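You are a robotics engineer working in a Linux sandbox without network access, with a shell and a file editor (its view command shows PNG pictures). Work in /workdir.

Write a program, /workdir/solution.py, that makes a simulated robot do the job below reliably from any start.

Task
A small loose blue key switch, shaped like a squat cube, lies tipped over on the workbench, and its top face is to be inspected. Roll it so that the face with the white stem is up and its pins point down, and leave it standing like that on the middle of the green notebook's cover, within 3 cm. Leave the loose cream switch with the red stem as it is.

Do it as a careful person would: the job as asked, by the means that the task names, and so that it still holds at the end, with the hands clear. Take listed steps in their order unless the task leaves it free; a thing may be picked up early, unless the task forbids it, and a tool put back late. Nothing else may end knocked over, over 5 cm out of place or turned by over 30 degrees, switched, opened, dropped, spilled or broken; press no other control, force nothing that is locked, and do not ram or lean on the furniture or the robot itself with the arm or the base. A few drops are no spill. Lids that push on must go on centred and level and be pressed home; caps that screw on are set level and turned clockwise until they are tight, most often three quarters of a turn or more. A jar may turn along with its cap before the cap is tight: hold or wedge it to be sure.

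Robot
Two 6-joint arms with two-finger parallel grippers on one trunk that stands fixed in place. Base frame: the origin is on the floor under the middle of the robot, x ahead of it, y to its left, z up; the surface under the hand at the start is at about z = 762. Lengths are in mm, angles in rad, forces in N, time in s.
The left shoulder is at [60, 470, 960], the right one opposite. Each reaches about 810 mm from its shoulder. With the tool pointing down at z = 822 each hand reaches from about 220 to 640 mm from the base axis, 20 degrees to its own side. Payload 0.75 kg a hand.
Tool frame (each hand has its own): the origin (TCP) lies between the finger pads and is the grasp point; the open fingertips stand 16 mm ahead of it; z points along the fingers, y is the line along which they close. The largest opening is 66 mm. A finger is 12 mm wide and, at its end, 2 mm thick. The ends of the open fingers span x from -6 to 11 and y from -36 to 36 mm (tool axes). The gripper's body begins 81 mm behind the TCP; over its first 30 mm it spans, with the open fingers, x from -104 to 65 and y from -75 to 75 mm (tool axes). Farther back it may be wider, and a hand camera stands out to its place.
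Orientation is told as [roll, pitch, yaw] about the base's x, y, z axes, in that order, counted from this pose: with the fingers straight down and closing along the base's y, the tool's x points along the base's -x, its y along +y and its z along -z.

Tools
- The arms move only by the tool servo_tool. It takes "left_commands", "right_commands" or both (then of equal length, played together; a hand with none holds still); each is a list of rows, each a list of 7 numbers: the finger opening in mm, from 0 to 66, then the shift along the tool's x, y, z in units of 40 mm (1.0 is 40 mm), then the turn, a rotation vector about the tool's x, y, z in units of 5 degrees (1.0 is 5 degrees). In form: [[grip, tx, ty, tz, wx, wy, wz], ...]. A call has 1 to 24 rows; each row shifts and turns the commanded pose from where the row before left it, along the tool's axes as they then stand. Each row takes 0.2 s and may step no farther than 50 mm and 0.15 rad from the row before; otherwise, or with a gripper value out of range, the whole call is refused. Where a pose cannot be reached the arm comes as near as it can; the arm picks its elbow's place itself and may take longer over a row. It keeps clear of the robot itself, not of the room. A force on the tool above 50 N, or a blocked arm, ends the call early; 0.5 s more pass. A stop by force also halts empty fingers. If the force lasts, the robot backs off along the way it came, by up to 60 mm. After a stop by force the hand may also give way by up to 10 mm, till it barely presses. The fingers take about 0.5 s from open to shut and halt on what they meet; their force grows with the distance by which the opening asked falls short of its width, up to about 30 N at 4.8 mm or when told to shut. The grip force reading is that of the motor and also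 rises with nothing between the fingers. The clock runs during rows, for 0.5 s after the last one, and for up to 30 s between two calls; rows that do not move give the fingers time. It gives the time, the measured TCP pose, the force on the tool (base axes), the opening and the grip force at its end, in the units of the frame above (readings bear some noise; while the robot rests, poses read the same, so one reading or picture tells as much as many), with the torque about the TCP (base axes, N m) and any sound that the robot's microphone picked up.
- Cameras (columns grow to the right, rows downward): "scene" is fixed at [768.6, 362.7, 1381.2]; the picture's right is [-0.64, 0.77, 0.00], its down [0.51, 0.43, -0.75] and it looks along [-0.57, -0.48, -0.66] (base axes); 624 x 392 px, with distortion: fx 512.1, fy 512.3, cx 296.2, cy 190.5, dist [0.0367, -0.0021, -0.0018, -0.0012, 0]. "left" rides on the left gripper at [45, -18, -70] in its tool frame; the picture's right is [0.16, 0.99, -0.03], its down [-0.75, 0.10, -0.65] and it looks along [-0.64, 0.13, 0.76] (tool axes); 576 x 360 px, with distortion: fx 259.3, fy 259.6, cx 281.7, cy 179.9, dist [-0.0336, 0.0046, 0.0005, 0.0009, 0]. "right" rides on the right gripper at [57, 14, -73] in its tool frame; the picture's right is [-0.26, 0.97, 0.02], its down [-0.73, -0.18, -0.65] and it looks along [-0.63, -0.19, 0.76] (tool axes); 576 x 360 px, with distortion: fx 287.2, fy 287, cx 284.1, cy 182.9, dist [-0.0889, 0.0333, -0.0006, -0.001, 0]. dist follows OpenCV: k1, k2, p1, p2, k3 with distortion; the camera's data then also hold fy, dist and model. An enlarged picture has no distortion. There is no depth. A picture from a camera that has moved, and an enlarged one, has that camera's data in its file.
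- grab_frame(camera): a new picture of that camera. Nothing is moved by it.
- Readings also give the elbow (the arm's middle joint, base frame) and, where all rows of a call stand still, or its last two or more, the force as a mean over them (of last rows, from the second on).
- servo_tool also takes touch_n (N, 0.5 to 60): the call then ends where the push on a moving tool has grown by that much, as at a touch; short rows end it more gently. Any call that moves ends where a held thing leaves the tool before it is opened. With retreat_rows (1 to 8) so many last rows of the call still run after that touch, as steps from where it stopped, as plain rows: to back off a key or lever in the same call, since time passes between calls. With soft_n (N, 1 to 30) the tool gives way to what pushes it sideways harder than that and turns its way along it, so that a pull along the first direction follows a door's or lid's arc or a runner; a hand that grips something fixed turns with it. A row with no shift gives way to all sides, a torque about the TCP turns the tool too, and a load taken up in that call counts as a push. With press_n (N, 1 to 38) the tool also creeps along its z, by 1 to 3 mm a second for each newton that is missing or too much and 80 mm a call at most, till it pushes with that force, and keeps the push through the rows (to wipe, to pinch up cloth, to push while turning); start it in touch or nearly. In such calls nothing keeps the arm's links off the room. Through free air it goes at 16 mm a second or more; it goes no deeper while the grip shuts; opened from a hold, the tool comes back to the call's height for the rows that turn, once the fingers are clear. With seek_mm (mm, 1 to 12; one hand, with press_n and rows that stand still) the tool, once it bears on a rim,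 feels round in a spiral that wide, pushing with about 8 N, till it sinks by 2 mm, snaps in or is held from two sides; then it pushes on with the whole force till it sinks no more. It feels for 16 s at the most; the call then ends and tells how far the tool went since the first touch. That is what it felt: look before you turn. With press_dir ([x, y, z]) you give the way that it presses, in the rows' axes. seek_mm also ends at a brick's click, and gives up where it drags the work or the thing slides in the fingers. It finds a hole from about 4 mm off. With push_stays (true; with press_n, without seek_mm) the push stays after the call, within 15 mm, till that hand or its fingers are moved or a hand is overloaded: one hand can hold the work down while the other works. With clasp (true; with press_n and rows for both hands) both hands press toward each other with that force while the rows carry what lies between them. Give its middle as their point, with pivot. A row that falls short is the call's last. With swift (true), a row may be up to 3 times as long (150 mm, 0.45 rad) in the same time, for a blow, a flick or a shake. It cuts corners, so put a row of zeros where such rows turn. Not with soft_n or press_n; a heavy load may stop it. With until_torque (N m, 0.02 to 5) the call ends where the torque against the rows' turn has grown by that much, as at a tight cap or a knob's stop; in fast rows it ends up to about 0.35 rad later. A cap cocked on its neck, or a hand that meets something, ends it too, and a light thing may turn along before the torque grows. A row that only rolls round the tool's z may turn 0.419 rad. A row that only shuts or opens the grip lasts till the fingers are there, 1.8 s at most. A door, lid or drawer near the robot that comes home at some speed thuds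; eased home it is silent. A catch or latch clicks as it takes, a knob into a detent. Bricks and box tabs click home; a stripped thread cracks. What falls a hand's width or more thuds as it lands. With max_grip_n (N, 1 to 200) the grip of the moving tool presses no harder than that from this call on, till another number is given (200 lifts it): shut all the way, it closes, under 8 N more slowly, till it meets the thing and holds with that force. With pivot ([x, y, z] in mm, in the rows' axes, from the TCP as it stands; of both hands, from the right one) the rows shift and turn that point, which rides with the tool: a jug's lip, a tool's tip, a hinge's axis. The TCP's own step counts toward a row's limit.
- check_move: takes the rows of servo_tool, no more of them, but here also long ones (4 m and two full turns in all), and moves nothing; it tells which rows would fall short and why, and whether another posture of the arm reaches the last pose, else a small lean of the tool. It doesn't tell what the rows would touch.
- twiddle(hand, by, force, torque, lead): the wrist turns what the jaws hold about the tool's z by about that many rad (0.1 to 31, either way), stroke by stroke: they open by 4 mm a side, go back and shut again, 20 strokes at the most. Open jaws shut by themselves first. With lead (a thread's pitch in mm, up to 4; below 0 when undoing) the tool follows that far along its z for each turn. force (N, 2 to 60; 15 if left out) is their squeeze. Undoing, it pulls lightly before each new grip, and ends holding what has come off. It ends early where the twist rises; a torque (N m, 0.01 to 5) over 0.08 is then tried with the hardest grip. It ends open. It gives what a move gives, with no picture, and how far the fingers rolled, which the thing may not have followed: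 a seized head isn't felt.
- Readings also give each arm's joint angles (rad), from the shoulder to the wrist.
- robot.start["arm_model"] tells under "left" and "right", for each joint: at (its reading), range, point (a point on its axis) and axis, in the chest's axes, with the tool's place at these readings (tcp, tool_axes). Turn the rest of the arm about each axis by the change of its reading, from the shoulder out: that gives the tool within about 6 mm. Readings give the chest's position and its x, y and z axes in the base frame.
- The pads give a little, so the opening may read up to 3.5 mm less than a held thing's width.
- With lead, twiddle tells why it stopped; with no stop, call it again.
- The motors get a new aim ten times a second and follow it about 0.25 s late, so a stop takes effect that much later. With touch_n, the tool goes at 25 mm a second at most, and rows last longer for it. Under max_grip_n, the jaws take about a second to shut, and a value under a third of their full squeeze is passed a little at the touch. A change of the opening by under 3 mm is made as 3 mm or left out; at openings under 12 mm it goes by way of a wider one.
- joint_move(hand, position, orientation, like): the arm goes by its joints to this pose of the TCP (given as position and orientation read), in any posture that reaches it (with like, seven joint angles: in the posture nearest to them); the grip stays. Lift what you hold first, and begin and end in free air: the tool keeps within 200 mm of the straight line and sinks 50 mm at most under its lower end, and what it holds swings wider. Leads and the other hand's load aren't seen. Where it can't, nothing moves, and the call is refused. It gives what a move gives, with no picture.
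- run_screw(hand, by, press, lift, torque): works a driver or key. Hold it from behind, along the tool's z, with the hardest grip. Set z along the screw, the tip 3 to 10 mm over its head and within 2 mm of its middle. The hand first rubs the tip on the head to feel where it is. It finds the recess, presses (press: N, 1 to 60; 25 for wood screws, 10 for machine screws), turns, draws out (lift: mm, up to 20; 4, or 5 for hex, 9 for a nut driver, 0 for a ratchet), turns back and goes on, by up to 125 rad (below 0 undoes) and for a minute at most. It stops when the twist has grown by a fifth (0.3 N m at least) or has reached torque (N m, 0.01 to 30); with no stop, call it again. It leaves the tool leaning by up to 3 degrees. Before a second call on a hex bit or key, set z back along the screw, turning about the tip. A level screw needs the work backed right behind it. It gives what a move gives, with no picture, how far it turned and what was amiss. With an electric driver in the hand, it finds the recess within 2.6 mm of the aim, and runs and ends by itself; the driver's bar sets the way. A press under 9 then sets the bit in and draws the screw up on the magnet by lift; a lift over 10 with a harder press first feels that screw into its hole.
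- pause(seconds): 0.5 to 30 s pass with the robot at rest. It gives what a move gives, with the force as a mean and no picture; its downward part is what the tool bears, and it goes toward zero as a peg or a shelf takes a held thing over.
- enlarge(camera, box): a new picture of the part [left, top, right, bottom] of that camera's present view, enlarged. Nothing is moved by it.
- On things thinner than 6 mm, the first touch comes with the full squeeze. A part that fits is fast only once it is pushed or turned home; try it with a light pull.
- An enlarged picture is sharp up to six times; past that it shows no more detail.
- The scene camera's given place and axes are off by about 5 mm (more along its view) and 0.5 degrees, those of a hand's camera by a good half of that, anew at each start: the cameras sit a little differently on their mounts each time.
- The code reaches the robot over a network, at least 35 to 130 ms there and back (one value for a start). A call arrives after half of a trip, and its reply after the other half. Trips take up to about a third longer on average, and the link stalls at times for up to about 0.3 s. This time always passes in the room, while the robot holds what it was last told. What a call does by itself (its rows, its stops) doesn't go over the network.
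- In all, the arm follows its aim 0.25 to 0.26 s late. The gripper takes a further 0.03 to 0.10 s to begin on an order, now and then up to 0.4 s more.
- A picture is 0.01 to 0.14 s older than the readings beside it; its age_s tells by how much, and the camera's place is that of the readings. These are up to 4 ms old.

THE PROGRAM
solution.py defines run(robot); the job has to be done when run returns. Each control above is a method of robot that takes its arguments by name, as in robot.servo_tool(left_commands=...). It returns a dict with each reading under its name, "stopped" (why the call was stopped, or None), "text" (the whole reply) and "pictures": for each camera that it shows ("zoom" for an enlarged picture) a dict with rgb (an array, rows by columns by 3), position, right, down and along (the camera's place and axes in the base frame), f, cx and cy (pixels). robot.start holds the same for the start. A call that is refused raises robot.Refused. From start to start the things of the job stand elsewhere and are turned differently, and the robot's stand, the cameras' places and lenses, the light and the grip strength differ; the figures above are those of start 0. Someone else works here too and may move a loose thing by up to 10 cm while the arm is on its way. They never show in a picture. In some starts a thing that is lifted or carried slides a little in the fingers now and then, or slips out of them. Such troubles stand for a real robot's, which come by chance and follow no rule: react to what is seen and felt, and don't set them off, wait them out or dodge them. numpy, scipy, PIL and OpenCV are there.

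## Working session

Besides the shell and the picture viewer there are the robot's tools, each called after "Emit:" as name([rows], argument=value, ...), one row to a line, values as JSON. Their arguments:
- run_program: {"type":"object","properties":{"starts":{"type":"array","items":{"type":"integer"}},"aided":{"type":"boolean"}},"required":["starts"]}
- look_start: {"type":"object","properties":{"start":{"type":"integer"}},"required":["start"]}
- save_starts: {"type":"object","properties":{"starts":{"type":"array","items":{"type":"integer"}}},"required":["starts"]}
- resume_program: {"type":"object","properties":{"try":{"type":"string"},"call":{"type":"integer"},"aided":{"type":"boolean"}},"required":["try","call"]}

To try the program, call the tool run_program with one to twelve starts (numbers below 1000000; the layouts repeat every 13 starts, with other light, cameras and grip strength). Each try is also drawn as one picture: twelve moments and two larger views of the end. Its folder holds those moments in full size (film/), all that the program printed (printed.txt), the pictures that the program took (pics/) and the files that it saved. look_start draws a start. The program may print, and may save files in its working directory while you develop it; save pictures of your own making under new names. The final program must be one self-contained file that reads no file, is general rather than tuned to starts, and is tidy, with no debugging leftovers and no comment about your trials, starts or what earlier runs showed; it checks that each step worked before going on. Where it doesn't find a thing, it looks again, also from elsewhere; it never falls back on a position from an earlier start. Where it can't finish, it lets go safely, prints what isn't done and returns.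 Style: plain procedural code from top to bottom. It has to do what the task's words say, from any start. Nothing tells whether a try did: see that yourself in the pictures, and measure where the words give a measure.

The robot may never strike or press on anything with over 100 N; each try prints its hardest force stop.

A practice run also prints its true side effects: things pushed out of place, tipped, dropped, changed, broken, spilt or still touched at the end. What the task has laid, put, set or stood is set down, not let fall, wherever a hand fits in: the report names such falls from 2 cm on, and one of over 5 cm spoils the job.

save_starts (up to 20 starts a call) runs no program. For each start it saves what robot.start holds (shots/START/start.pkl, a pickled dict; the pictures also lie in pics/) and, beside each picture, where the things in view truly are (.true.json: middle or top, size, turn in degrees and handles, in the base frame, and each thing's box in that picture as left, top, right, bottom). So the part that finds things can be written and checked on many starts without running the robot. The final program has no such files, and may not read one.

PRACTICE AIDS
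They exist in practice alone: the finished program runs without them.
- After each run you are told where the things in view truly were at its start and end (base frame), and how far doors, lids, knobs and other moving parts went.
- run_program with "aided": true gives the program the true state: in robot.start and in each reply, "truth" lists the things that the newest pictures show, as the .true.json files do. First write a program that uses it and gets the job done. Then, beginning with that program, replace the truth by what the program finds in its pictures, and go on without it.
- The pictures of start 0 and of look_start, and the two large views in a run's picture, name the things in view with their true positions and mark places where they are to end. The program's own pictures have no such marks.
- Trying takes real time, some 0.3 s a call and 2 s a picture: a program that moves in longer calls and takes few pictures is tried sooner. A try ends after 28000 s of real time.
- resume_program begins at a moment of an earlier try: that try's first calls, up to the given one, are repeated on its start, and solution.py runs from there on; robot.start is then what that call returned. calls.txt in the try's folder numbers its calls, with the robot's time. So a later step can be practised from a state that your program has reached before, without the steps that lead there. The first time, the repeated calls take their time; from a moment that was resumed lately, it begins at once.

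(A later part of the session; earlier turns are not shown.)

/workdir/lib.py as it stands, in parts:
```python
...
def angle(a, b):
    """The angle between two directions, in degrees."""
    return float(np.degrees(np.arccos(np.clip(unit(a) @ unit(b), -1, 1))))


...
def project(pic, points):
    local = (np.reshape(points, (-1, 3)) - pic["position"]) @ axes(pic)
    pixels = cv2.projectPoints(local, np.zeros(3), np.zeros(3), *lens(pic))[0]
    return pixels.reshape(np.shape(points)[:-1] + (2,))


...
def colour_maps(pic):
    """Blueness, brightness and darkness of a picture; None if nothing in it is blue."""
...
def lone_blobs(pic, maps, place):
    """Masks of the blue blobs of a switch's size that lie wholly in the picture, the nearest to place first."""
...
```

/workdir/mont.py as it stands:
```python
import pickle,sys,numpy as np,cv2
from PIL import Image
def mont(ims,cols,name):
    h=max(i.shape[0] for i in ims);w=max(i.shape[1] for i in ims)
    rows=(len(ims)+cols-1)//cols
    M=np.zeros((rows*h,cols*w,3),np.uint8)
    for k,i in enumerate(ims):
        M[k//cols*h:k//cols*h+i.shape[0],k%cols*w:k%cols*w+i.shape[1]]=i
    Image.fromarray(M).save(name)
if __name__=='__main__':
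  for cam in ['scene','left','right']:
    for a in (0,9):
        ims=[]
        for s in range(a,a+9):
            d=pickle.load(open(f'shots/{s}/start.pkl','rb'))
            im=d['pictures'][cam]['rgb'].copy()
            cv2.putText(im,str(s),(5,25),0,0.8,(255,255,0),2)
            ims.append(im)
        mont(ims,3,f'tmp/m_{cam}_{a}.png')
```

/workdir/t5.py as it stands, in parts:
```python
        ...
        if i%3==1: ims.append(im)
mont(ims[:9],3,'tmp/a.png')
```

View /workdir/runs/013_start16/film.png

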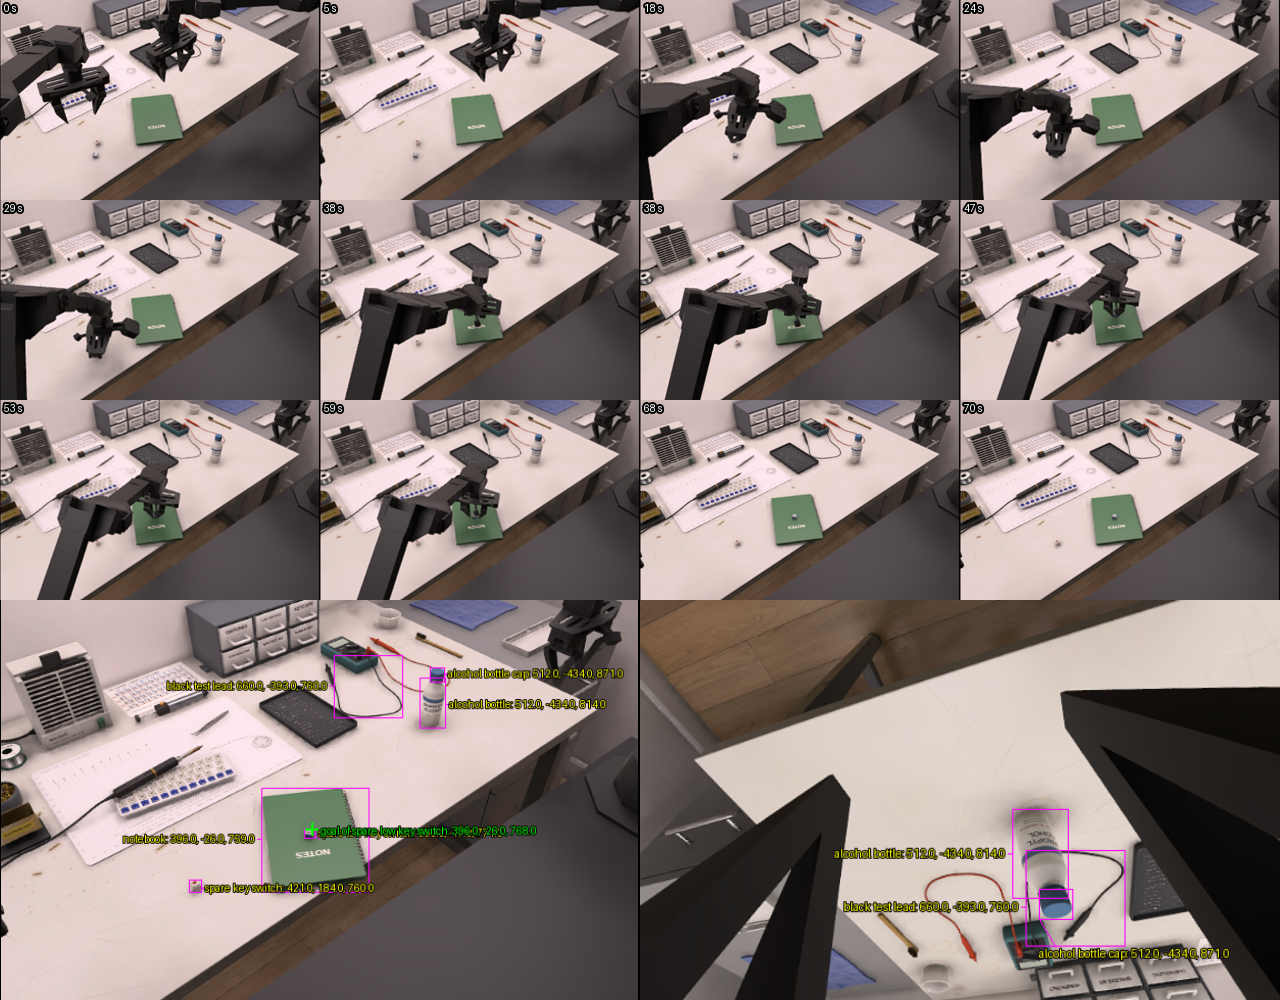

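Emit:
run_program(starts=[200,201,202,203,204,205,206,207,208,209,210,211])

```text
start 200: the program ran to its end; ended at 54 s after 45 calls; force stops 0; side effects: none; picture: runs/014_start200/film.png
truly, at the start (base frame, mm): spare low key switch middle [290.0, -18.0, 771.0], turned -35.0 degrees; notebook middle [327.0, -249.0, 773.0], turned -1.0 degrees; alcohol bottle cap middle [392.0, -617.0, 885.0], turned -129.0 degrees; alcohol bottle middle [392.0, -617.0, 828.0], turned -129.0 degrees; spare key switch middle [416.0, 142.0, 774.0], turned -74.0 degrees; black test lead middle [551.0, -461.0, 774.0]; row four number one low key switch middle [552.0, 11.0, 782.0], turned 42.0 degrees; row four number two low key switch middle [566.0, 23.0, 782.0], turned 42.0 degrees; red test lead middle [555.0, -604.0, 774.0]; row three number one key switch middle [571.0, 4.0, 780.0], turned 42.0 degrees; row four number three low key switch middle [580.0, 36.0, 782.0], turned 42.0 degrees; row two number one key switch middle [580.0, -13.0, 780.0], turned 42.0 degrees; row three number two key switch middle [592.0, 22.0, 780.0], turned 42.0 degrees; row four number four low key switch middle [593.0, 48.0, 782.0], turned 42.0 degrees; row one number one key switch middle [589.0, -30.0, 780.0], turned 42.0 degrees; row two number two key switch middle [597.0, 2.0, 780.0], turned 42.0 degrees
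truly, at the end (base frame, mm): spare low key switch middle [330.0, -250.0, 785.0], turned -33.0 degrees; notebook middle [327.0, -249.0, 773.0], turned -1.0 degrees; alcohol bottle cap middle [392.0, -617.0, 885.0], turned -129.0 degrees; alcohol bottle middle [392.0, -617.0, 828.0], turned -129.0 degrees; key stem middle [329.0, -250.0, 791.0], slid to -0.0 (shut 0.0, open 3.0); black test lead middle [551.0, -461.0, 774.0]; red test lead middle [555.0, -604.0, 774.0]; spare key switch middle [416.0, 142.0, 774.0], turned -74.0 degrees; test lead plug middle [668.0, -518.0, 808.0], turned -96.0 degrees; test lead plug middle [665.0, -548.0, 808.0], turned -96.0 degrees; soldering iron cord middle [662.0, 498.0, 772.0]; diode tray middle [621.0, -303.0, 773.0], turned -89.0 degrees
truly, parts that move: multimeter dial turns from 0 (shut) to 120 (open) degrees: 0 at the start, 0 to 0 on the way, 0 at the end; key stem slides from 0 (shut) to 3 (open) mm: -0 at the start, -0 to -0 on the way, -0 at the end
The blue switch stands, stem up, on the middle of the notebook's cover.

start 201: the program ran to its end; ended at 74 s after 59 calls; force stops 0; side effects: none; picture: runs/014_start201/film.png
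truly, at the start (base frame, mm): spare low key switch middle [457.0, -151.0, 764.0], turned 70.0 degrees; notebook middle [401.0, -441.0, 765.0], turned -32.0 degrees; spare key switch middle [466.0, 147.0, 766.0], turned -141.0 degrees; row four number one low key switch middle [604.0, 10.0, 774.0], turned 48.0 degrees; row four number two low key switch middle [616.0, 24.0, 774.0], turned 48.0 degrees; row wire middle [602.0, 70.0, 762.0], turned -91.0 degrees; alcohol bottle cap middle [424.0, -686.0, 877.0], turned -162.0 degrees; row three number one key switch middle [624.0, 5.0, 772.0], turned 48.0 degrees; row wire middle [612.0, 73.0, 762.0], turned -91.0 degrees; row four number three low key switch middle [629.0, 37.0, 774.0], turned 48.0 degrees; row two number one key switch middle [635.0, -11.0, 772.0], turned 48.0 degrees; row one number one key switch middle [645.0, -27.0, 773.0], turned 48.0 degrees; row three number two key switch middle [642.0, 25.0, 772.0], turned 48.0 degrees; alcohol bottle middle [424.0, -686.0, 820.0], turned -162.0 degrees; row four number four low key switch middle [641.0, 51.0, 774.0], turned 48.0 degrees; row two number two key switch middle [650.0, 6.0, 772.0], turned 48.0 degrees
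truly, at the end (base frame, mm): spare low key switch middle [403.0, -437.0, 777.0], turned 70.0 degrees; notebook middle [402.0, -440.0, 765.0], turned -32.0 degrees; key stem middle [404.0, -437.0, 783.0], slid to -0.0 (shut 0.0, open 3.0); alcohol bottle cap middle [424.0, -686.0, 877.0], turned -162.0 degrees; alcohol bottle middle [424.0, -686.0, 820.0], turned -162.0 degrees; spare key switch middle [466.0, 147.0, 766.0], turned -141.0 degrees; red test lead middle [647.0, -559.0, 766.0]
truly, parts that move: key stem slides from 0 (shut) to 3 (open) mm: -0 at the start, -0 to -0 on the way, -0 at the end; multimeter dial turns from 0 (shut) to 120 (open) degrees: 0 at the start, 0 to 0 on the way, 0 at the end
The blue switch stands, stem up, on the middle of the notebook's cover.

start 202: the program ran to its end; ended at 133 s after 112 calls; force stops 0; side effects: none; picture: runs/014_start202/film.png
truly, at the start (base frame, mm): spare low key switch middle [584.0, 110.0, 762.0], turned 96.0 degrees; notebook middle [437.0, -157.0, 763.0], turned 156.0 degrees; key stem middle [487.0, 234.0, 773.0], slid to -0.0 (shut 0.0, open 4.0); spare key switch middle [487.0, 234.0, 764.0], turned -104.0 degrees; key stem middle [587.0, 110.0, 768.0], slid to -0.0 (shut 0.0, open 3.0); alcohol bottle cap middle [531.0, -419.0, 875.0], turned 176.0 degrees; row wire middle [632.0, 155.0, 760.0], turned -88.0 degrees; alcohol bottle middle [531.0, -419.0, 818.0], turned 176.0 degrees; row four number eight low key switch middle [676.0, 176.0, 772.0], turned 100.0 degrees; row four number nine low key switch middle [673.0, 194.0, 772.0], turned 100.0 degrees; row four number seven low key switch middle [679.0, 158.0, 772.0], turned 100.0 degrees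; row four number ten low key switch middle [670.0, 212.0, 772.0], turned 100.0 degrees; row four number six low key switch middle [682.0, 140.0, 772.0], turned 100.0 degrees; row four number eleven low key switch middle [666.0, 230.0, 772.0], turned 100.0 degrees; row four number five low key switch middle [686.0, 122.0, 772.0], turned 100.0 degrees; row four number twelve low key switch middle [663.0, 248.0, 772.0], turned 100.0 degrees
truly, at the end (base frame, mm): spare low key switch middle [430.0, -153.0, 775.0], turned -39.0 degrees; notebook middle [437.0, -157.0, 763.0], turned 156.0 degrees; alcohol bottle cap middle [531.0, -419.0, 875.0], turned 176.0 degrees; alcohol bottle middle [531.0, -419.0, 818.0], turned 176.0 degrees; key stem middle [487.0, 234.0, 773.0], slid to -0.0 (shut 0.0, open 4.0); spare key switch middle [487.0, 234.0, 764.0], turned -104.0 degrees; key stem middle [430.0, -153.0, 781.0], slid to -0.0 (shut 0.0, open 3.0)
truly, parts that move: key stem slides from 0 (shut) to 4 (open) mm: -0 at the start, -0 to -0 on the way, -0 at the end; key stem slides from 0 (shut) to 3 (open) mm: -0 at the start, -0 to -0 on the way, -0 at the end
The blue switch stands, stem up, on the middle of the notebook's cover.

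start 203: the program ran to its end; ended at 124 s after 97 calls; force stops 0; side effects: none; picture: runs/014_start203/film.png
truly, at the start (base frame, mm): spare low key switch middle [482.0, 203.0, 768.0], turned 155.0 degrees; notebook middle [404.0, -90.0, 769.0], turned 104.0 degrees; key stem middle [373.0, 315.0, 778.0], slid to -0.0 (shut 0.0, open 4.0); spare key switch middle [373.0, 315.0, 770.0], turned -123.0 degrees; key stem middle [482.0, 203.0, 774.0], slid to -0.0 (shut 0.0, open 3.0); row wire middle [524.0, 243.0, 766.0], turned -84.0 degrees; row wire middle [540.0, 268.0, 766.0], turned -84.0 degrees; row four number ten low key switch middle [568.0, 305.0, 778.0], turned 104.0 degrees; row four number eleven low key switch middle [563.0, 323.0, 778.0], turned 104.0 degrees; row four number nine low key switch middle [572.0, 287.0, 778.0], turned 104.0 degrees; row four number twelve low key switch middle [559.0, 340.0, 778.0], turned 104.0 degrees; row four number eight low key switch middle [576.0, 269.0, 778.0], turned 104.0 degrees; row four number seven low key switch middle [581.0, 252.0, 778.0], turned 104.0 degrees; row three number nine key switch middle [585.0, 309.0, 776.0], turned 104.0 degrees; row three number ten key switch middle [581.0, 327.0, 776.0], turned 104.0 degrees; row three number eight key switch middle [590.0, 292.0, 776.0], turned 104.0 degrees
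truly, at the end (base frame, mm): spare low key switch middle [400.0, -87.0, 781.0], turned 125.0 degrees; notebook middle [404.0, -90.0, 769.0], turned 104.0 degrees; key stem middle [373.0, 315.0, 778.0], slid to -0.0 (shut 0.0, open 4.0); spare key switch middle [373.0, 315.0, 770.0], turned -123.0 degrees; alcohol bottle cap middle [536.0, -422.0, 881.0], turned 146.0 degrees; alcohol bottle middle [536.0, -422.0, 824.0], turned 146.0 degrees; row four number twelve low key switch middle [559.0, 340.0, 778.0], turned 104.0 degrees; row four number eleven low key switch middle [563.0, 323.0, 778.0], turned 104.0 degrees; row three number eleven key switch middle [576.0, 345.0, 776.0], turned 104.0 degrees; row four number ten low key switch middle [568.0, 305.0, 778.0], turned 104.0 degrees; row three number ten key switch middle [581.0, 327.0, 776.0], turned 104.0 degrees; row wire middle [540.0, 268.0, 766.0], turned -84.0 degrees; row wire middle [524.0, 243.0, 766.0], turned -84.0 degrees; row two number eleven key switch middle [595.0, 345.0, 776.0], turned 104.0 degrees; row four number nine low key switch middle [572.0, 287.0, 778.0], turned 104.0 degrees; row three number nine key switch middle [585.0, 309.0, 776.0], turned 104.0 degrees
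truly, parts that move: key stem slides from 0 (shut) to 4 (open) mm: -0 at the start, -0 to -0 on the way, -0 at the end; key stem slides from 0 (shut) to 3 (open) mm: -0 at the start, -0 to -0 on the way, -0 at the end
The blue switch stands, stem up, on the middle of the notebook's cover.

start 204: the program ran to its end; ended at 120 s after 96 calls; force stops 0; side effects: none; picture: runs/014_start204/film.png
truly, at the start (base frame, mm): spare low key switch middle [428.0, 109.0, 760.0], turned 166.0 degrees; notebook middle [351.0, -159.0, 761.0], turned -140.0 degrees; key stem middle [428.0, 112.0, 766.0], slid to -0.0 (shut 0.0, open 3.0); spare key switch middle [373.0, 252.0, 762.0], turned -113.0 degrees; row wire middle [538.0, 194.0, 758.0], turned -87.0 degrees; row four number one low key switch middle [563.0, 110.0, 770.0], turned 70.0 degrees; black test lead middle [632.0, -307.0, 762.0]; row four number two low key switch middle [569.0, 127.0, 770.0], turned 70.0 degrees; alcohol bottle middle [466.0, -493.0, 816.0], turned -15.0 degrees; row four number three low key switch middle [575.0, 144.0, 770.0], turned 70.0 degrees; row four number four low key switch middle [581.0, 161.0, 770.0], turned 70.0 degrees; row three number one key switch middle [583.0, 112.0, 769.0], turned 70.0 degrees; row four number five low key switch middle [587.0, 179.0, 770.0], turned 70.0 degrees; row three number two key switch middle [592.0, 138.0, 769.0], turned 70.0 degrees; row three number three key switch middle [598.0, 155.0, 769.0], turned 70.0 degrees; row four number six low key switch middle [593.0, 196.0, 770.0], turned 70.0 degrees
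truly, at the end (base frame, mm): spare low key switch middle [348.0, -162.0, 773.0], turned -135.0 degrees; notebook middle [351.0, -159.0, 761.0], turned -140.0 degrees; alcohol bottle cap middle [466.0, -493.0, 873.0], turned -15.0 degrees; alcohol bottle middle [466.0, -493.0, 816.0], turned -15.0 degrees; spare key switch middle [373.0, 252.0, 762.0], turned -113.0 degrees; key stem middle [348.0, -162.0, 779.0], slid to -0.0 (shut 0.0, open 3.0); red test lead middle [641.0, -496.0, 762.0]; row wire middle [538.0, 194.0, 758.0], turned -87.0 degrees; iron stand middle [644.0, 537.0, 780.0], turned -87.0 degrees; soldering iron cord middle [602.0, 649.0, 760.0]; black test lead middle [632.0, -307.0, 762.0]; row four number eleven low key switch middle [624.0, 282.0, 770.0], turned 70.0 degrees; row four number ten low key switch middle [618.0, 265.0, 770.0], turned 70.0 degrees; row four number nine low key switch middle [612.0, 247.0, 770.0], turned 70.0 degrees
truly, parts that move: key stem slides from 0 (shut) to 3 (open) mm: -0 at the start, -0 to -0 on the way, -0 at the end
The blue switch stands, stem up, on the middle of the notebook's cover.

start 205: the program ran to its end; ended at 108 s after 47 calls; force stops 0; side effects: none; picture: runs/014_start205/film.png
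truly, at the start (base frame, mm): spare low key switch middle [275.0, -140.0, 758.0], turned 25.0 degrees; notebook middle [308.0, -380.0, 759.0], turned 173.0 degrees; key stem middle [277.0, -143.0, 763.0], slid to -0.0 (shut 0.0, open 3.0); alcohol bottle cap middle [319.0, -604.0, 871.0], turned -9.0 degrees; alcohol bottle middle [319.0, -604.0, 814.0], turned -9.0 degrees; spare key switch middle [393.0, 204.0, 760.0], turned -34.0 degrees; black test lead middle [570.0, -398.0, 760.0]; red test lead middle [569.0, -529.0, 760.0]; row four number one low key switch middle [559.0, 40.0, 768.0], turned 57.0 degrees; row four number two low key switch middle [569.0, 55.0, 768.0], turned 57.0 degrees; row three number one key switch middle [580.0, 38.0, 766.0], turned 57.0 degrees; row four number three low key switch middle [579.0, 71.0, 768.0], turned 57.0 degrees; row two number one key switch middle [593.0, 23.0, 766.0], turned 57.0 degrees; row three number two key switch middle [595.0, 61.0, 766.0], turned 57.0 degrees; row four number four low key switch middle [589.0, 86.0, 768.0], turned 57.0 degrees; row one number one key switch middle [605.0, 10.0, 766.0], turned 57.0 degrees
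truly, at the end (base frame, mm): spare low key switch middle [275.0, -140.0, 758.0], turned 25.0 degrees; notebook middle [308.0, -380.0, 759.0], turned 173.0 degrees; alcohol bottle cap middle [319.0, -604.0, 871.0], turned -9.0 degrees; alcohol bottle middle [319.0, -604.0, 814.0], turned -9.0 degrees; spare key switch middle [393.0, 204.0, 760.0], turned -34.0 degrees; red test lead middle [569.0, -529.0, 760.0]; black test lead middle [570.0, -398.0, 760.0]; key stem middle [277.0, -143.0, 763.0], slid to -0.0 (shut 0.0, open 3.0); test lead plug middle [680.0, -491.0, 794.0], turned -94.0 degrees; test lead plug middle [682.0, -461.0, 794.0], turned -94.0 degrees
truly, parts that move: key stem slides from 0 (shut) to 3 (open) mm: -0 at the start, -0 to -0 on the way, -0 at the end; multimeter dial turns from 0 (shut) to 120 (open) degrees: 0 at the start, 0 to 0 on the way, 0 at the end
Not done: the blue switch does not stand on the middle of the notebook's cover.

start 206: the program ran to its end; ended at 122 s after 107 calls; force stops 0; side effects: none; picture: runs/014_start206/film.png
truly, at the start (base frame, mm): spare low key switch middle [384.0, -24.0, 759.0], turned 49.0 degrees; notebook middle [456.0, -298.0, 760.0], turned 21.0 degrees; alcohol bottle cap middle [404.0, -552.0, 872.0], turned 136.0 degrees; alcohol bottle middle [404.0, -552.0, 815.0], turned 136.0 degrees; key stem middle [384.0, -25.0, 765.0], slid to -0.0 (shut 0.0, open 3.0); black test lead middle [651.0, -385.0, 761.0]; spare key switch middle [483.0, 191.0, 761.0], turned -48.0 degrees; diode tray middle [726.0, -234.0, 761.0], turned -93.0 degrees; row four number one low key switch middle [623.0, 73.0, 769.0], turned 32.0 degrees; red test lead middle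 [685.0, -529.0, 761.0]; row three number one key switch middle [641.0, 63.0, 768.0], turned 32.0 degrees
truly, at the end (base frame, mm): spare low key switch middle [461.0, -295.0, 772.0], turned -53.0 degrees; notebook middle [456.0, -298.0, 760.0], turned 21.0 degrees; alcohol bottle cap middle [404.0, -552.0, 872.0], turned 136.0 degrees; alcohol bottle middle [404.0, -552.0, 815.0], turned 136.0 degrees; key stem middle [461.0, -295.0, 778.0], slid to -0.0 (shut 0.0, open 3.0); spare key switch middle [483.0, 191.0, 761.0], turned -48.0 degrees; black test lead middle [651.0, -385.0, 761.0]
truly, parts that move: key stem slides from 0 (shut) to 3 (open) mm: -0 at the start, -0 to -0 on the way, -0 at the end
The blue switch stands, stem up, on the middle of the notebook's cover.

start 207: the program ran to its end; ended at 72 s after 58 calls; force stops 0; side effects: none; picture: runs/014_start207/film.png
truly, at the start (base frame, mm): spare low key switch middle [301.0, 138.0, 767.0], turned -16.0 degrees; notebook middle [374.0, -109.0, 768.0], turned 88.0 degrees; key stem middle [394.0, 173.0, 778.0], slid to -0.0 (shut 0.0, open 4.0); spare key switch middle [394.0, 173.0, 769.0], turned -34.0 degrees; row four number one low key switch middle [554.0, 40.0, 777.0], turned 48.0 degrees; row four number two low key switch middle [566.0, 53.0, 777.0], turned 48.0 degrees; row four number three low key switch middle [578.0, 67.0, 777.0], turned 48.0 degrees; row four number four low key switch middle [591.0, 80.0, 777.0], turned 48.0 degrees; row four number five low key switch middle [603.0, 94.0, 777.0], turned 48.0 degrees; row three number one key switch middle [574.0, 34.0, 776.0], turned 48.0 degrees; row four number six low key switch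 middle [615.0, 108.0, 777.0], turned 48.0 degrees; row three number two key switch middle [592.0, 55.0, 776.0], turned 48.0 degrees; row three number three key switch middle [604.0, 68.0, 776.0], turned 48.0 degrees; row four number seven low key switch middle [627.0, 121.0, 777.0], turned 48.0 degrees; row three number four key switch middle [617.0, 82.0, 776.0], turned 48.0 degrees; row four number eight low key switch middle [640.0, 135.0, 777.0], turned 48.0 degrees
truly, at the end (base frame, mm): spare low key switch middle [374.0, -110.0, 780.0], turned -15.0 degrees; notebook middle [374.0, -109.0, 768.0], turned 88.0 degrees; alcohol bottle cap middle [532.0, -441.0, 880.0], turned -97.0 degrees; alcohol bottle middle [532.0, -441.0, 823.0], turned -97.0 degrees; key stem middle [394.0, 173.0, 778.0], slid to -0.0 (shut 0.0, open 4.0); spare key switch middle [394.0, 173.0, 769.0], turned -34.0 degrees; soldering iron cord middle [596.0, 544.0, 767.0]; key stem middle [374.0, -110.0, 786.0], slid to -0.0 (shut 0.0, open 3.0); iron stand middle [663.0, 444.0, 786.0], turned -87.0 degrees; red test lead middle [655.0, -551.0, 769.0]
truly, parts that move: key stem slides from 0 (shut) to 4 (open) mm: -0 at the start, -0 to -0 on the way, -0 at the end; key stem slides from 0 (shut) to 3 (open) mm: -0 at the start, -0 to -0 on the way, -0 at the end
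The blue switch stands, stem up, on the middle of the notebook's cover.

start 208: the program ran to its end; ended at 129 s after 103 calls; force stops 0; side effects: none; picture: runs/014_start208/film.png
truly, at the start (base frame, mm): spare low key switch middle [438.0, 180.0, 767.0], turned -25.0 degrees; notebook middle [399.0, -94.0, 768.0], turned -7.0 degrees; key stem middle [436.0, 178.0, 773.0], slid to -0.0 (shut 0.0, open 3.0); spare key switch middle [366.0, 364.0, 769.0], turned -96.0 degrees; row four number five low key switch middle [603.0, 269.0, 777.0], turned 116.0 degrees; row four number six low key switch middle [595.0, 285.0, 777.0], turned 116.0 degrees; row four number four low key switch middle [612.0, 252.0, 777.0], turned 116.0 degrees; row four number seven low key switch middle [587.0, 301.0, 777.0], turned 116.0 degrees; row four number three low key switch middle [620.0, 236.0, 777.0], turned 116.0 degrees; row four number eight low key switch middle [579.0, 318.0, 777.0], turned 116.0 degrees; row four number two low key switch middle [628.0, 220.0, 777.0], turned 116.0 degrees; row four number one low key switch middle [636.0, 203.0, 777.0], turned 116.0 degrees; row three number four key switch middle [620.0, 277.0, 776.0], turned 116.0 degrees; row three number five key switch middle [612.0, 293.0, 776.0], turned 116.0 degrees; row three number three key switch middle [628.0, 260.0, 776.0], turned 116.0 degrees; row three number six key switch middle [603.0, 310.0, 776.0], turned 116.0 degrees
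truly, at the end (base frame, mm): spare low key switch middle [413.0, -96.0, 780.0], turned 128.0 degrees; notebook middle [399.0, -94.0, 768.0], turned -7.0 degrees; alcohol bottle cap middle [479.0, -492.0, 880.0], turned 26.0 degrees; spare key switch middle [366.0, 364.0, 769.0], turned -96.0 degrees; alcohol bottle middle [479.0, -492.0, 823.0], turned 26.0 degrees; row four number eight low key switch middle [579.0, 318.0, 777.0], turned 116.0 degrees; row three number seven key switch middle [595.0, 326.0, 776.0], turned 116.0 degrees; row four number seven low key switch middle [587.0, 301.0, 777.0], turned 116.0 degrees; row two number eight key switch middle [608.0, 342.0, 776.0], turned 116.0 degrees; soldering iron middle [625.0, 326.0, 791.0], turned -78.0 degrees; row three number six key switch middle [603.0, 310.0, 776.0], turned 116.0 degrees; red test lead middle [626.0, -352.0, 769.0]; row four number six low key switch middle [595.0, 285.0, 777.0], turned 116.0 degrees; row two number seven key switch middle [616.0, 326.0, 776.0], turned 116.0 degrees; keyboard middle [616.0, 305.0, 777.0], turned 116.0 degrees; row three number five key switch middle [612.0, 293.0, 776.0], turned 116.0 degrees
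truly, parts that move: key stem slides from 0 (shut) to 3 (open) mm: -0 at the start, -0 to -0 on the way, -0 at the end
The blue switch stands, stem up, on the middle of the notebook's cover.

start 209: the program ran to its end; ended at 157 s after 165 calls; force stops 0; side effects: none; picture: runs/014_start209/film.png
truly, at the start (base frame, mm): spare low key switch middle [515.0, 79.0, 758.0], turned -30.0 degrees; notebook middle [364.0, -121.0, 759.0], turned 17.0 degrees; key stem middle [424.0, 164.0, 769.0], slid to -0.0 (shut 0.0, open 4.0); spare key switch middle [424.0, 164.0, 760.0], turned -38.0 degrees; key stem middle [513.0, 76.0, 764.0], slid to -0.0 (shut 0.0, open 3.0); row wire middle [562.0, 83.0, 756.0], turned -94.0 degrees; row four number one low key switch middle [554.0, 30.0, 768.0], turned 39.0 degrees; row wire middle [572.0, 85.0, 756.0], turned -94.0 degrees; row wire middle [582.0, 105.0, 756.0], turned -94.0 degrees; row four number two low key switch middle [568.0, 42.0, 768.0], turned 39.0 degrees; row wire middle [592.0, 115.0, 756.0], turned -94.0 degrees; row four number three low key switch middle [582.0, 53.0, 768.0], turned 39.0 degrees; row four number four low key switch middle [596.0, 65.0, 768.0], turned 39.0 degrees; row three number one key switch middle [572.0, 22.0, 767.0], turned 39.0 degrees; row four number five low key switch middle [610.0, 76.0, 768.0], turned 39.0 degrees; row three number two key switch middle [594.0, 39.0, 767.0], turned 39.0 degrees
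truly, at the end (base frame, mm): spare low key switch middle [369.0, -122.0, 771.0], turned -56.0 degrees; notebook middle [364.0, -121.0, 759.0], turned 17.0 degrees; alcohol bottle cap middle [460.0, -483.0, 871.0], turned -103.0 degrees; alcohol bottle middle [460.0, -483.0, 814.0], turned -103.0 degrees; key stem middle [424.0, 164.0, 769.0], slid to -0.0 (shut 0.0, open 4.0); spare key switch middle [424.0, 164.0, 760.0], turned -38.0 degrees; black test lead middle [610.0, -444.0, 760.0]; red test lead middle [605.0, -550.0, 760.0]; key stem middle [369.0, -122.0, 777.0], slid to -0.0 (shut 0.0, open 3.0); diode tray middle [614.0, -279.0, 760.0], turned -94.0 degrees
truly, parts that move: key stem slides from 0 (shut) to 4 (open) mm: -0 at the start, -0 to -0 on the way, -0 at the end; key stem slides from 0 (shut) to 3 (open) mm: -0 at the start, -0 to -0 on the way, -0 at the end
The blue switch stands, stem up, on the middle of the notebook's cover.

start 210: the program ran to its end; ended at 59 s after 48 calls; force stops 0; side effects: none; picture: runs/014_start210/film.png
truly, at the start (base frame, mm): spare low key switch middle [301.0, -164.0, 763.0], turned 167.0 degrees; notebook middle [422.0, -328.0, 764.0], turned -19.0 degrees; alcohol bottle cap middle [423.0, -564.0, 876.0], turned 9.0 degrees; key stem middle [302.0, -161.0, 768.0], slid to -0.0 (shut 0.0, open 3.0); alcohol bottle middle [423.0, -564.0, 819.0], turned 9.0 degrees; spare key switch middle [449.0, 141.0, 765.0], turned -47.0 degrees; row four number one low key switch middle [634.0, -37.0, 773.0], turned 81.0 degrees; row four number two low key switch middle [637.0, -19.0, 773.0], turned 81.0 degrees; row four number three low key switch middle [639.0, -1.0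, 773.0], turned 81.0 degrees; row four number four low key switch middle [642.0, 17.0, 773.0], turned 81.0 degrees; row four number five low key switch middle [645.0, 35.0, 773.0], turned 81.0 degrees; row three number one key switch middle [653.0, -31.0, 772.0], turned 81.0 degrees; row four number six low key switch middle [648.0, 53.0, 773.0], turned 81.0 degrees; row three number two key switch middle [658.0, -4.0, 772.0], turned 81.0 degrees; row four number seven low key switch middle [651.0, 72.0, 773.0], turned 81.0 degrees; row three number three key switch middle [660.0, 14.0, 772.0], turned 81.0 degrees
truly, at the end (base frame, mm): spare low key switch middle [422.0, -329.0, 776.0], turned 92.0 degrees; notebook middle [422.0, -328.0, 764.0], turned -19.0 degrees; alcohol bottle cap middle [423.0, -564.0, 876.0], turned 9.0 degrees; alcohol bottle middle [423.0, -564.0, 819.0], turned 9.0 degrees; key stem middle [422.0, -329.0, 782.0], slid to -0.0 (shut 0.0, open 3.0); red test lead middle [619.0, -617.0, 765.0]; black test lead middle [650.0, -481.0, 765.0]; spare key switch middle [449.0, 141.0, 765.0], turned -47.0 degrees
truly, parts that move: key stem slides from 0 (shut) to 3 (open) mm: -0 at the start, -0 to -0 on the way, -0 at the end
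The blue switch stands, stem up, on the middle of the notebook's cover.

start 211: the program ran to its end; ended at 71 s after 53 calls; force stops 0; side effects: none; picture: runs/014_start211/film.png
truly, at the start (base frame, mm): spare low key switch middle [376.0, 219.0, 757.0], turned -16.0 degrees; notebook middle [396.0, -26.0, 759.0], turned 62.0 degrees; alcohol bottle cap middle [511.0, 422.0, 871.0], turned -125.0 degrees; key stem middle [376.0, 219.0, 764.0], slid to -0.0 (shut 0.0, open 3.0); alcohol bottle middle [511.0, 422.0, 814.0], turned -125.0 degrees; key stem middle [421.0, 184.0, 768.0], slid to -0.0 (shut 0.0, open 4.0); spare key switch middle [421.0, 184.0, 760.0], turned -97.0 degrees; row four number one low key switch middle [616.0, 7.0, 768.0], turned 83.0 degrees; row four number two low key switch middle [618.0, 25.0, 768.0], turned 83.0 degrees; row four number three low key switch middle [620.0, 44.0, 768.0], turned 83.0 degrees; row three number one key switch middle [635.0, 14.0, 766.0], turned 83.0 degrees; row four number four low key switch middle [622.0, 62.0, 768.0], turned 83.0 degrees; row four number twelve low key switch middle [639.0, 207.0, 768.0], turned 83.0 degrees; row three number two key switch middle [638.0, 41.0, 766.0], turned 83.0 degrees; row four number five low key switch middle [624.0, 80.0, 768.0], turned 83.0 degrees; row four number eleven low key switch middle [637.0, 189.0, 768.0], turned 83.0 degrees
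truly, at the end (base frame, mm): spare low key switch middle [405.0, -25.0, 771.0], turned -104.0 degrees; notebook middle [396.0, -26.0, 759.0], turned 62.0 degrees; alcohol bottle cap middle [511.0, 422.0, 871.0], turned -125.0 degrees; alcohol bottle middle [511.0, 422.0, 814.0], turned -125.0 degrees; spare key switch middle [421.0, 184.0, 760.0], turned -97.0 degrees; black test lead middle [660.0, -393.0, 760.0]
truly, parts that move: key stem slides from 0 (shut) to 3 (open) mm: -0 at the start, -0 to -0 on the way, -0 at the end; key stem slides from 0 (shut) to 4 (open) mm: -0 at the start, -0 to -0 on the way, -0 at the end
The blue switch stands, stem up, on the middle of the notebook's cover.
```

```bash
cd /workdir && cat > digest.sh <<'E'
for d in "$@"; do echo "== $d"; grep -E "survey|RESULT|STOPPED|empty|unseen" $d/notes.txt | sed -e 's/ skew.*//' -e 's/array//' -e 's/  */ /g' | cut -c1-110; done
E
sh digest.sh runs/014_start*
```

```text
== runs/014_start200
[4] survey scene [279.8 -1.6 767.2] tilt 2.56 score 0.74 cover [ 320.7 -241.3 775. ] 0.97 3.00
[40] RESULT middle (3, ([ 0.1, -0.5, -0.6]))
[45] survey scene [ 332.2 -258.2 786.5] tilt 2.11 score 0.81 cover [ 334. -260. 781.1] 0.95 0.00
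== runs/014_start201
[5] survey scene [ 443.9 -153.2 769.7] tilt 28.20 score 0.59 cover [ 390. -444. 775.] 0.97 0.00
[54] RESULT middle (3, ([ 1.1, 4.5, -2.8]))
[59] survey scene [ 402.9 -438.1 778.5] tilt 4.29 score 0.64 cover [ 405. -444. 773.5] 0.95 1.00
== runs/014_start202
[5] survey scene [592. 125.8 769.6] tilt 26.03 score 0.77 cover [ 448. -129. 775.] 0.96 1.00
[53] RESULT stopover (27, ([-0.5, -0.8, 1.4]))
[58] survey scene [391.9 45.7 763.3] tilt 27.02 score 0.73 cover [ 441.3 -145.3 771.2] 0.98 1.00
[107] RESULT middle (3, ([ 1.1, -0.3, 6.3]))
[112] survey scene [ 428.2 -153.5 769.6] tilt 2.68 score 0.77 cover [ 435.3 -153.3 763.9] 0.96 1.00
== runs/014_start203
[4] survey scene [470.1 202.5 767.2] tilt 2.51 score 0.74 cover [396. -90. 775.] 0.96 0.00
[51] RESULT stopover (3, ([-0.5, 0.6, 0.3]))
[56] survey scene [313.9 20. 767.5] tilt 2.42 score 0.72 cover [409. -90. 775.3] 0.95 1.00
[92] RESULT middle (3, ([-1.6, -0. , -0.2]))
[97] survey scene [400.4 -85.2 781.7] tilt 3.98 score 0.76 cover [406. -86. 776.6] 0.94 0.00
== runs/014_start204
[4] survey scene [427.5 99.4 767. ] tilt 26.99 score 0.70 cover [ 350.8 -164.8 775. ] 0.92 1.00
[50] RESULT stopover (26, ([-0.7, 4.3, -1.9]))
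[55] survey scene [297.5 7.6 759.7] tilt 27.45 score 0.73 cover [ 351. -158. 765.4] 0.95 1.00
[91] RESULT middle (3, ([-0.9, -0.6, 0.1]))
[96] survey scene [ 345.5 -155. 769.4] tilt 2.31 score 0.69 cover [ 348. -153. 764.2] 0.93 1.00
== runs/014_start205
[5] survey scene [ 276.7 -144.7 767.1] tilt 26.86 score 0.72 cover [ 305.2 -378.8 775. ] 0.93 1.00
[12] survey scene [ 276.7 -144.6 767.1] tilt 26.97 score 0.72 cover [ 305. -379. 775.] 0.93 1.00
[19] survey scene [ 276.7 -144.6 767.1] tilt 26.98 score 0.72 cover [ 305.2 -378.8 775. ] 0.93 1.00
[26] survey scene [ 276.7 -144.6 767.1] tilt 26.98 score 0.72 cover [ 305. -379. 775.] 0.93 1.00
[33] survey scene [ 276.7 -144.6 767.1] tilt 26.94 score 0.73 cover [ 305.2 -378.8 775. ] 0.93 1.00
[40] survey scene [ 276.7 -144.6 767.1] tilt 26.99 score 0.72 cover [ 305. -379. 775.] 0.93 1.00
[47] survey scene [ 276.7 -144.6 767.1] tilt 26.99 score 0.72 cover [ 305.2 -378.8 775. ] 0.93 1.00
== runs/014_start206
[5] survey scene [387.6 -22.2 767.1] tilt 3.41 score 0.72 cover [ 461. -290. 775.] 0.95 1.00
[51] RESULT middle (27, ([-1.2, 0.1, -1.6]))
[56] survey scene [ 451.8 -293.5 775.1] tilt 23.70 score 0.70 cover [ 457. -295. 767.7] 0.94 1.00
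[102] RESULT middle (3, ([ 0.5, -0. , 0.5]))
[107] survey scene [ 464.3 -294.6 772.1] tilt 1.12 score 0.81 cover [ 462. -294. 766.8] 0.94 0.00
== runs/014_start207
[4] survey scene [305.6 136.2 767.2] tilt 27.31 score 0.65 cover [ 379. -111. 775.] 0.97 1.00
[53] RESULT middle (3, ([-1.2, 0.9, -1.8]))
[58] survey scene [ 372.8 -107.1 782.4] tilt 3.45 score 0.67 cover [ 373. -105. 777.3] 0.96 1.00
== runs/014_start208
[4] survey scene [444.5 186.1 767. ] tilt 26.08 score 0.72 cover [411. -87. 775.] 0.96 3.00
[52] RESULT stopover (27, ([1.9, 1.2, 1. ]))
[57] survey scene [290.2 25.1 767.2] tilt 26.31 score 0.77 cover [404.4 -83.4 775.2] 0.96 3.00
[98] RESULT middle (3, ([-1.6, 1.2, -2.1]))
[103] survey scene [418.7 -89.4 780.6] tilt 3.40 score 0.72 cover [409. -84. 775.5] 0.94 2.00
== runs/014_start209
[58] survey left [518.5 66.1 760.2] tilt 25.90 score 0.83 cover [ 367. -133. 775.] 0.97 1.00
[107] RESULT stopover (3, ([-0.3, 1.3, -1. ]))
[112] survey scene [308.8 -83.6 771.9] tilt 0.78 score 0.62 cover [ 363. -131. 766.6] 0.96 1.00
[160] RESULT middle (3, ([-1.1, -0.5, 1.7]))
[165] survey scene [ 372. -121.8 769. ] tilt 0.70 score 0.59 cover [ 371. -121. 763.6] 0.95 1.00
== runs/014_start210
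[4] survey scene [ 313. -166.9 767. ] tilt 25.60 score 0.63 cover [ 436. -331. 775.] 0.93 1.00
[43] RESULT middle (3, ([-3.4, 0.1, 0.3]))
[48] survey scene [ 424.1 -328.4 776.8] tilt 2.89 score 0.63 cover [ 428. -330. 771.6] 0.93 0.00
== runs/014_start211
[4] survey scene [377.4 224.5 767.2] tilt 3.23 score 0.71 cover [402.7 -17.3 775. ] 0.96 1.00
[48] RESULT middle (3, ([3.3, 1.8, 1.6]))
[53] survey scene [402.7 -30.5 770.8] tilt 1.72 score 0.75 cover [397.3 -30.7 765.3] 0.95 1.00
```

```bash
cd /workdir && export OMP_NUM_THREADS=1 && head -12 runs/014_start205/notes.txt | cut -c1-170; head -16 runs/014_start205/calls.txt | cut -c1-200; python3 - <<'E'
import pickle,numpy as np,cv2
from mont import mont
LOG,FITS,st=pickle.load(open('runs/014_start205/log.pkl','rb'))
for n,pic,place,R,f in FITS[:6]: print(n,pic['rgb'].shape,place.round(1),f and (f['p'].round(1),round(f['score'],2)))
for i in range(4,12): print(i+1,LOG[i][0],LOG[i][2]['text'][:200].replace('\n',' '))
ims=[cv2.resize(p['rgb'],(400,400)) for n,p,*_ in FITS[:3]]+[cv2.resize(st['pictures']['right']['rgb'],(400,400))]
mont(ims,4,'tmp/a.png')
E
```

```text
[5] survey scene [ 276.7 -144.7  767.1] tilt 26.86 score 0.72 cover [ 305.2 -378.8  775. ] 0.93 1.00
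[5] plan right cost 13.84 pitch/lean [-12.    0.5] to [0. 0. 0.]
[12] survey scene [ 276.7 -144.6  767.1] tilt 26.97 score 0.72 cover [ 305. -379.  775.] 0.93 1.00
[12] plan right cost 13.89 pitch/lean [-12.    0.3] to [0. 0. 0.]
[19] survey scene [ 276.7 -144.6  767.1] tilt 26.98 score 0.72 cover [ 305.2 -378.8  775. ] 0.93 1.00
[19] plan right cost 13.92 pitch/lean [-12.    0.2] to [0. 0. 0.]
[26] survey scene [ 276.7 -144.6  767.1] tilt 26.98 score 0.72 cover [ 305. -379.  775.] 0.93 1.00
[26] plan right cost 13.83 pitch/lean [-12.    0.3] to [0. 0. 0.]
[33] survey scene [ 276.7 -144.6  767.1] tilt 26.94 score 0.73 cover [ 305.2 -378.8  775. ] 0.93 1.00
[33] plan right cost 13.82 pitch/lean [-12.    0.3] to [0. 0. 0.]
[40] survey scene [ 276.7 -144.6  767.1] tilt 26.99 score 0.72 cover [ 305. -379.  775.] 0.93 1.00
[40] plan right cost 13.88 pitch/lean [-12.    0.3] to [0. 0. 0.]
1 4.7 s servo_tool
2 8.2 s servo_tool
3 10.0 s servo_tool
4 10.1 s grab_frame
5 11.6 s enlarge
6 15.1 s servo_tool
7 19.1 s servo_tool
8 19.1 s enlarge
9 23.4 s servo_tool
10 26.2 s servo_tool
11 26.3 s grab_frame
12 27.8 s enlarge
13 31.2 s servo_tool
14 35.2 s servo_tool
15 35.3 s enlarge
16 39.3 s servo_tool
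5 (388, 624, 3) [ 283.  -141.8  772. ] (array([ 268.7, -143.1,  754.5]), np.float64(0.72))
8 (358, 576, 3) [ 276.7 -144.7  767.1] (array([ 260. , -108. ,  730.4]), np.float64(0.26))
12 (388, 624, 3) [ 284.8 -143.5  772. ] (array([ 268.8, -143.1,  754.6]), np.float64(0.72))
15 (358, 576, 3) [ 276.7 -144.6  767.1] (array([ 261.7, -110.5,  721.1]), np.float64(0.23))
19 (388, 624, 3) [ 284.8 -143.5  772. ] (array([ 268.6, -143. ,  754.4]), np.float64(0.72))
22 (358, 576, 3) [ 276.7 -144.6  767.1] (array([ 258.2, -100.5,  707.3]), np.float64(0.22))
5 enlarge 6.15 times; it has an f, cx and cy of its own
6 servo_tool t: 15.1 left_position: [270.9, 469.1, 975.8] left_orientation: [-0.006, -0.002, 0.004] left_wrist_force: [12.8, -0.6, 0.4] left_moment: [-0.04, -0.31, 0.03] left_grip_width: 66.1 left_finger_force: 0.
7 servo_tool t: 19.1 left_position: [270.9, 469.1, 975.8] left_orientation: [-0.006, -0.002, 0.004] left_wrist_force: [12.2, 0.1, 1.1] left_moment: [-0.02, -0.29, 0.03] left_grip_width: 66.1 left_finger_force: 0.1
8 enlarge 1.61 times; it has an f, cx and cy of its own
9 servo_tool t: 23.4 left_position: [270.9, 469.1, 975.8] left_orientation: [-0.006, 0.0, 0.004] left_wrist_force: [12.6, 0.2, 1.5] left_moment: [-0.05, -0.24, 0.0] left_grip_width: 66.1 left_finger_force: 0.1 lef
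10 servo_tool t: 26.2 left_position: [270.9, 469.0, 975.8] left_orientation: [-0.006, 0.0, 0.004] left_wrist_force: [13.1, -0.4, 0.8] left_moment: [-0.03, -0.28, 0.02] left_grip_width: 66.1 left_finger_force: 0.0 l
11 grab_frame taken
12 enlarge 6.15 times; it has an f, cx and cy of its own
```

View /workdir/tmp/a.png

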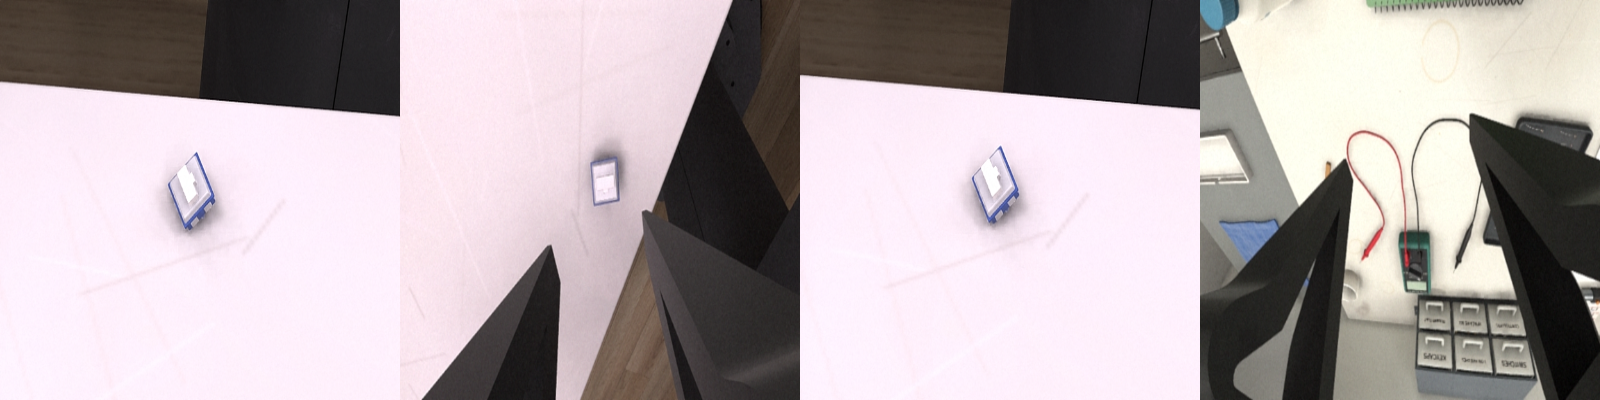

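```bash
cd /workdir && export OMP_NUM_THREADS=1 && python3 - <<'E'
import pickle,numpy as np,cv2,glob,lib as V
from mont import mont
LOG,FITS,st=pickle.load(open('runs/014_start205/log.pkl','rb'))
ims=[]
for k in (1,3,5):
    n,pic,place,R,f=FITS[k]
    m=V.colour_maps(pic); b=V.lone_blobs(pic,m,place)
    print(n,m['mask'].sum(),[(c.round(),int(x.sum())) for c,x in b],V.project(pic,place))
    ims+=[cv2.resize(pic['rgb'][110:220,240:350],(260,260),interpolation=cv2.INTER_NEAREST),cv2.resize(np.dstack([m['mask']*255]*3).astype(np.uint8)[110:220,240:350],(260,260),interpolation=cv2.INTER_NEAREST)]
mont(ims,6,'tmp/a.png')
# scores against view angle for all hand camera fits in the unaided runs
rows=[]
for d in sorted(glob.glob('runs/01[234]_start*')):
    LOG,FITS,st=pickle.load(open(d+'/log.pkl','rb'))
    for n,pic,place,R,f in FITS:
        cam=LOG[n-1][1].get('camera')
        if cam!='scene' and f:
            rows.append((f['score'],V.angle(pic['position']-f['p'],f['R'][:,2]),pic['f']/np.linalg.norm(f['p']-pic['position']),R is not None,d[5:],n))
rows.sort()
print(len(rows))
for r in rows[:32]: print('%.2f view %3.0f px/mm %.1f'%r[:3],*r[3:])
E
```

```text
8 128.0 [(array([294., 150.]), 93)] [288.2 124.2]
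15 116.0 [(array([294., 153.]), 85)] [289.1 131.7]
22 130.0 [(array([295., 146.]), 91)] [288.4 123.9]
613
0.22 view  74 px/mm 1.8 False 014_start205 22
0.23 view  80 px/mm 1.9 False 014_start205 15
0.26 view  19 px/mm 1.9 False 014_start205 8
0.30 view  30 px/mm 2.5 False 014_start205 43
0.34 view  25 px/mm 2.5 False 014_start205 36
0.34 view  23 px/mm 2.5 False 014_start205 29
0.41 view  16 px/mm 2.5 False 012_start4 7
0.45 view  13 px/mm 2.3 False 014_start211 7
0.45 view  16 px/mm 2.6 False 014_start203 7
0.46 view   3 px/mm 2.5 False 013_start8 7
0.48 view  16 px/mm 2.5 False 013_start8 56
0.50 view  17 px/mm 2.5 False 014_start203 59
0.50 view  19 px/mm 2.7 False 014_start208 7
0.50 view  12 px/mm 2.5 False 014_start209 61
0.51 view  18 px/mm 2.5 False 014_start206 8
0.51 view  16 px/mm 2.5 False 013_start12 7
0.51 view  17 px/mm 7.4 True 013_start35 29
0.52 view 111 px/mm 1.8 False 014_start209 45
0.52 view  15 px/mm 7.2 True 013_start9 26
0.52 view  18 px/mm 2.5 False 013_start18 8
0.53 view  17 px/mm 7.4 True 013_start9 29
0.53 view  25 px/mm 2.6 False 013_start116 7
0.53 view  25 px/mm 2.5 False 012_start7 68
0.53 view 112 px/mm 2.0 False 014_start209 46
0.54 view  21 px/mm 2.6 False 014_start200 7
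0.54 view  30 px/mm 2.3 False 013_start16 7
0.54 view  16 px/mm 7.4 True 013_start35 32
0.55 view  72 px/mm 7.2 True 013_start16 21
0.55 view  76 px/mm 7.3 True 013_start16 23
0.55 view  35 px/mm 2.5 False 012_start1 7
0.55 view   6 px/mm 2.5 False 014_start206 59
0.55 view  15 px/mm 7.3 True 013_start9 31
```

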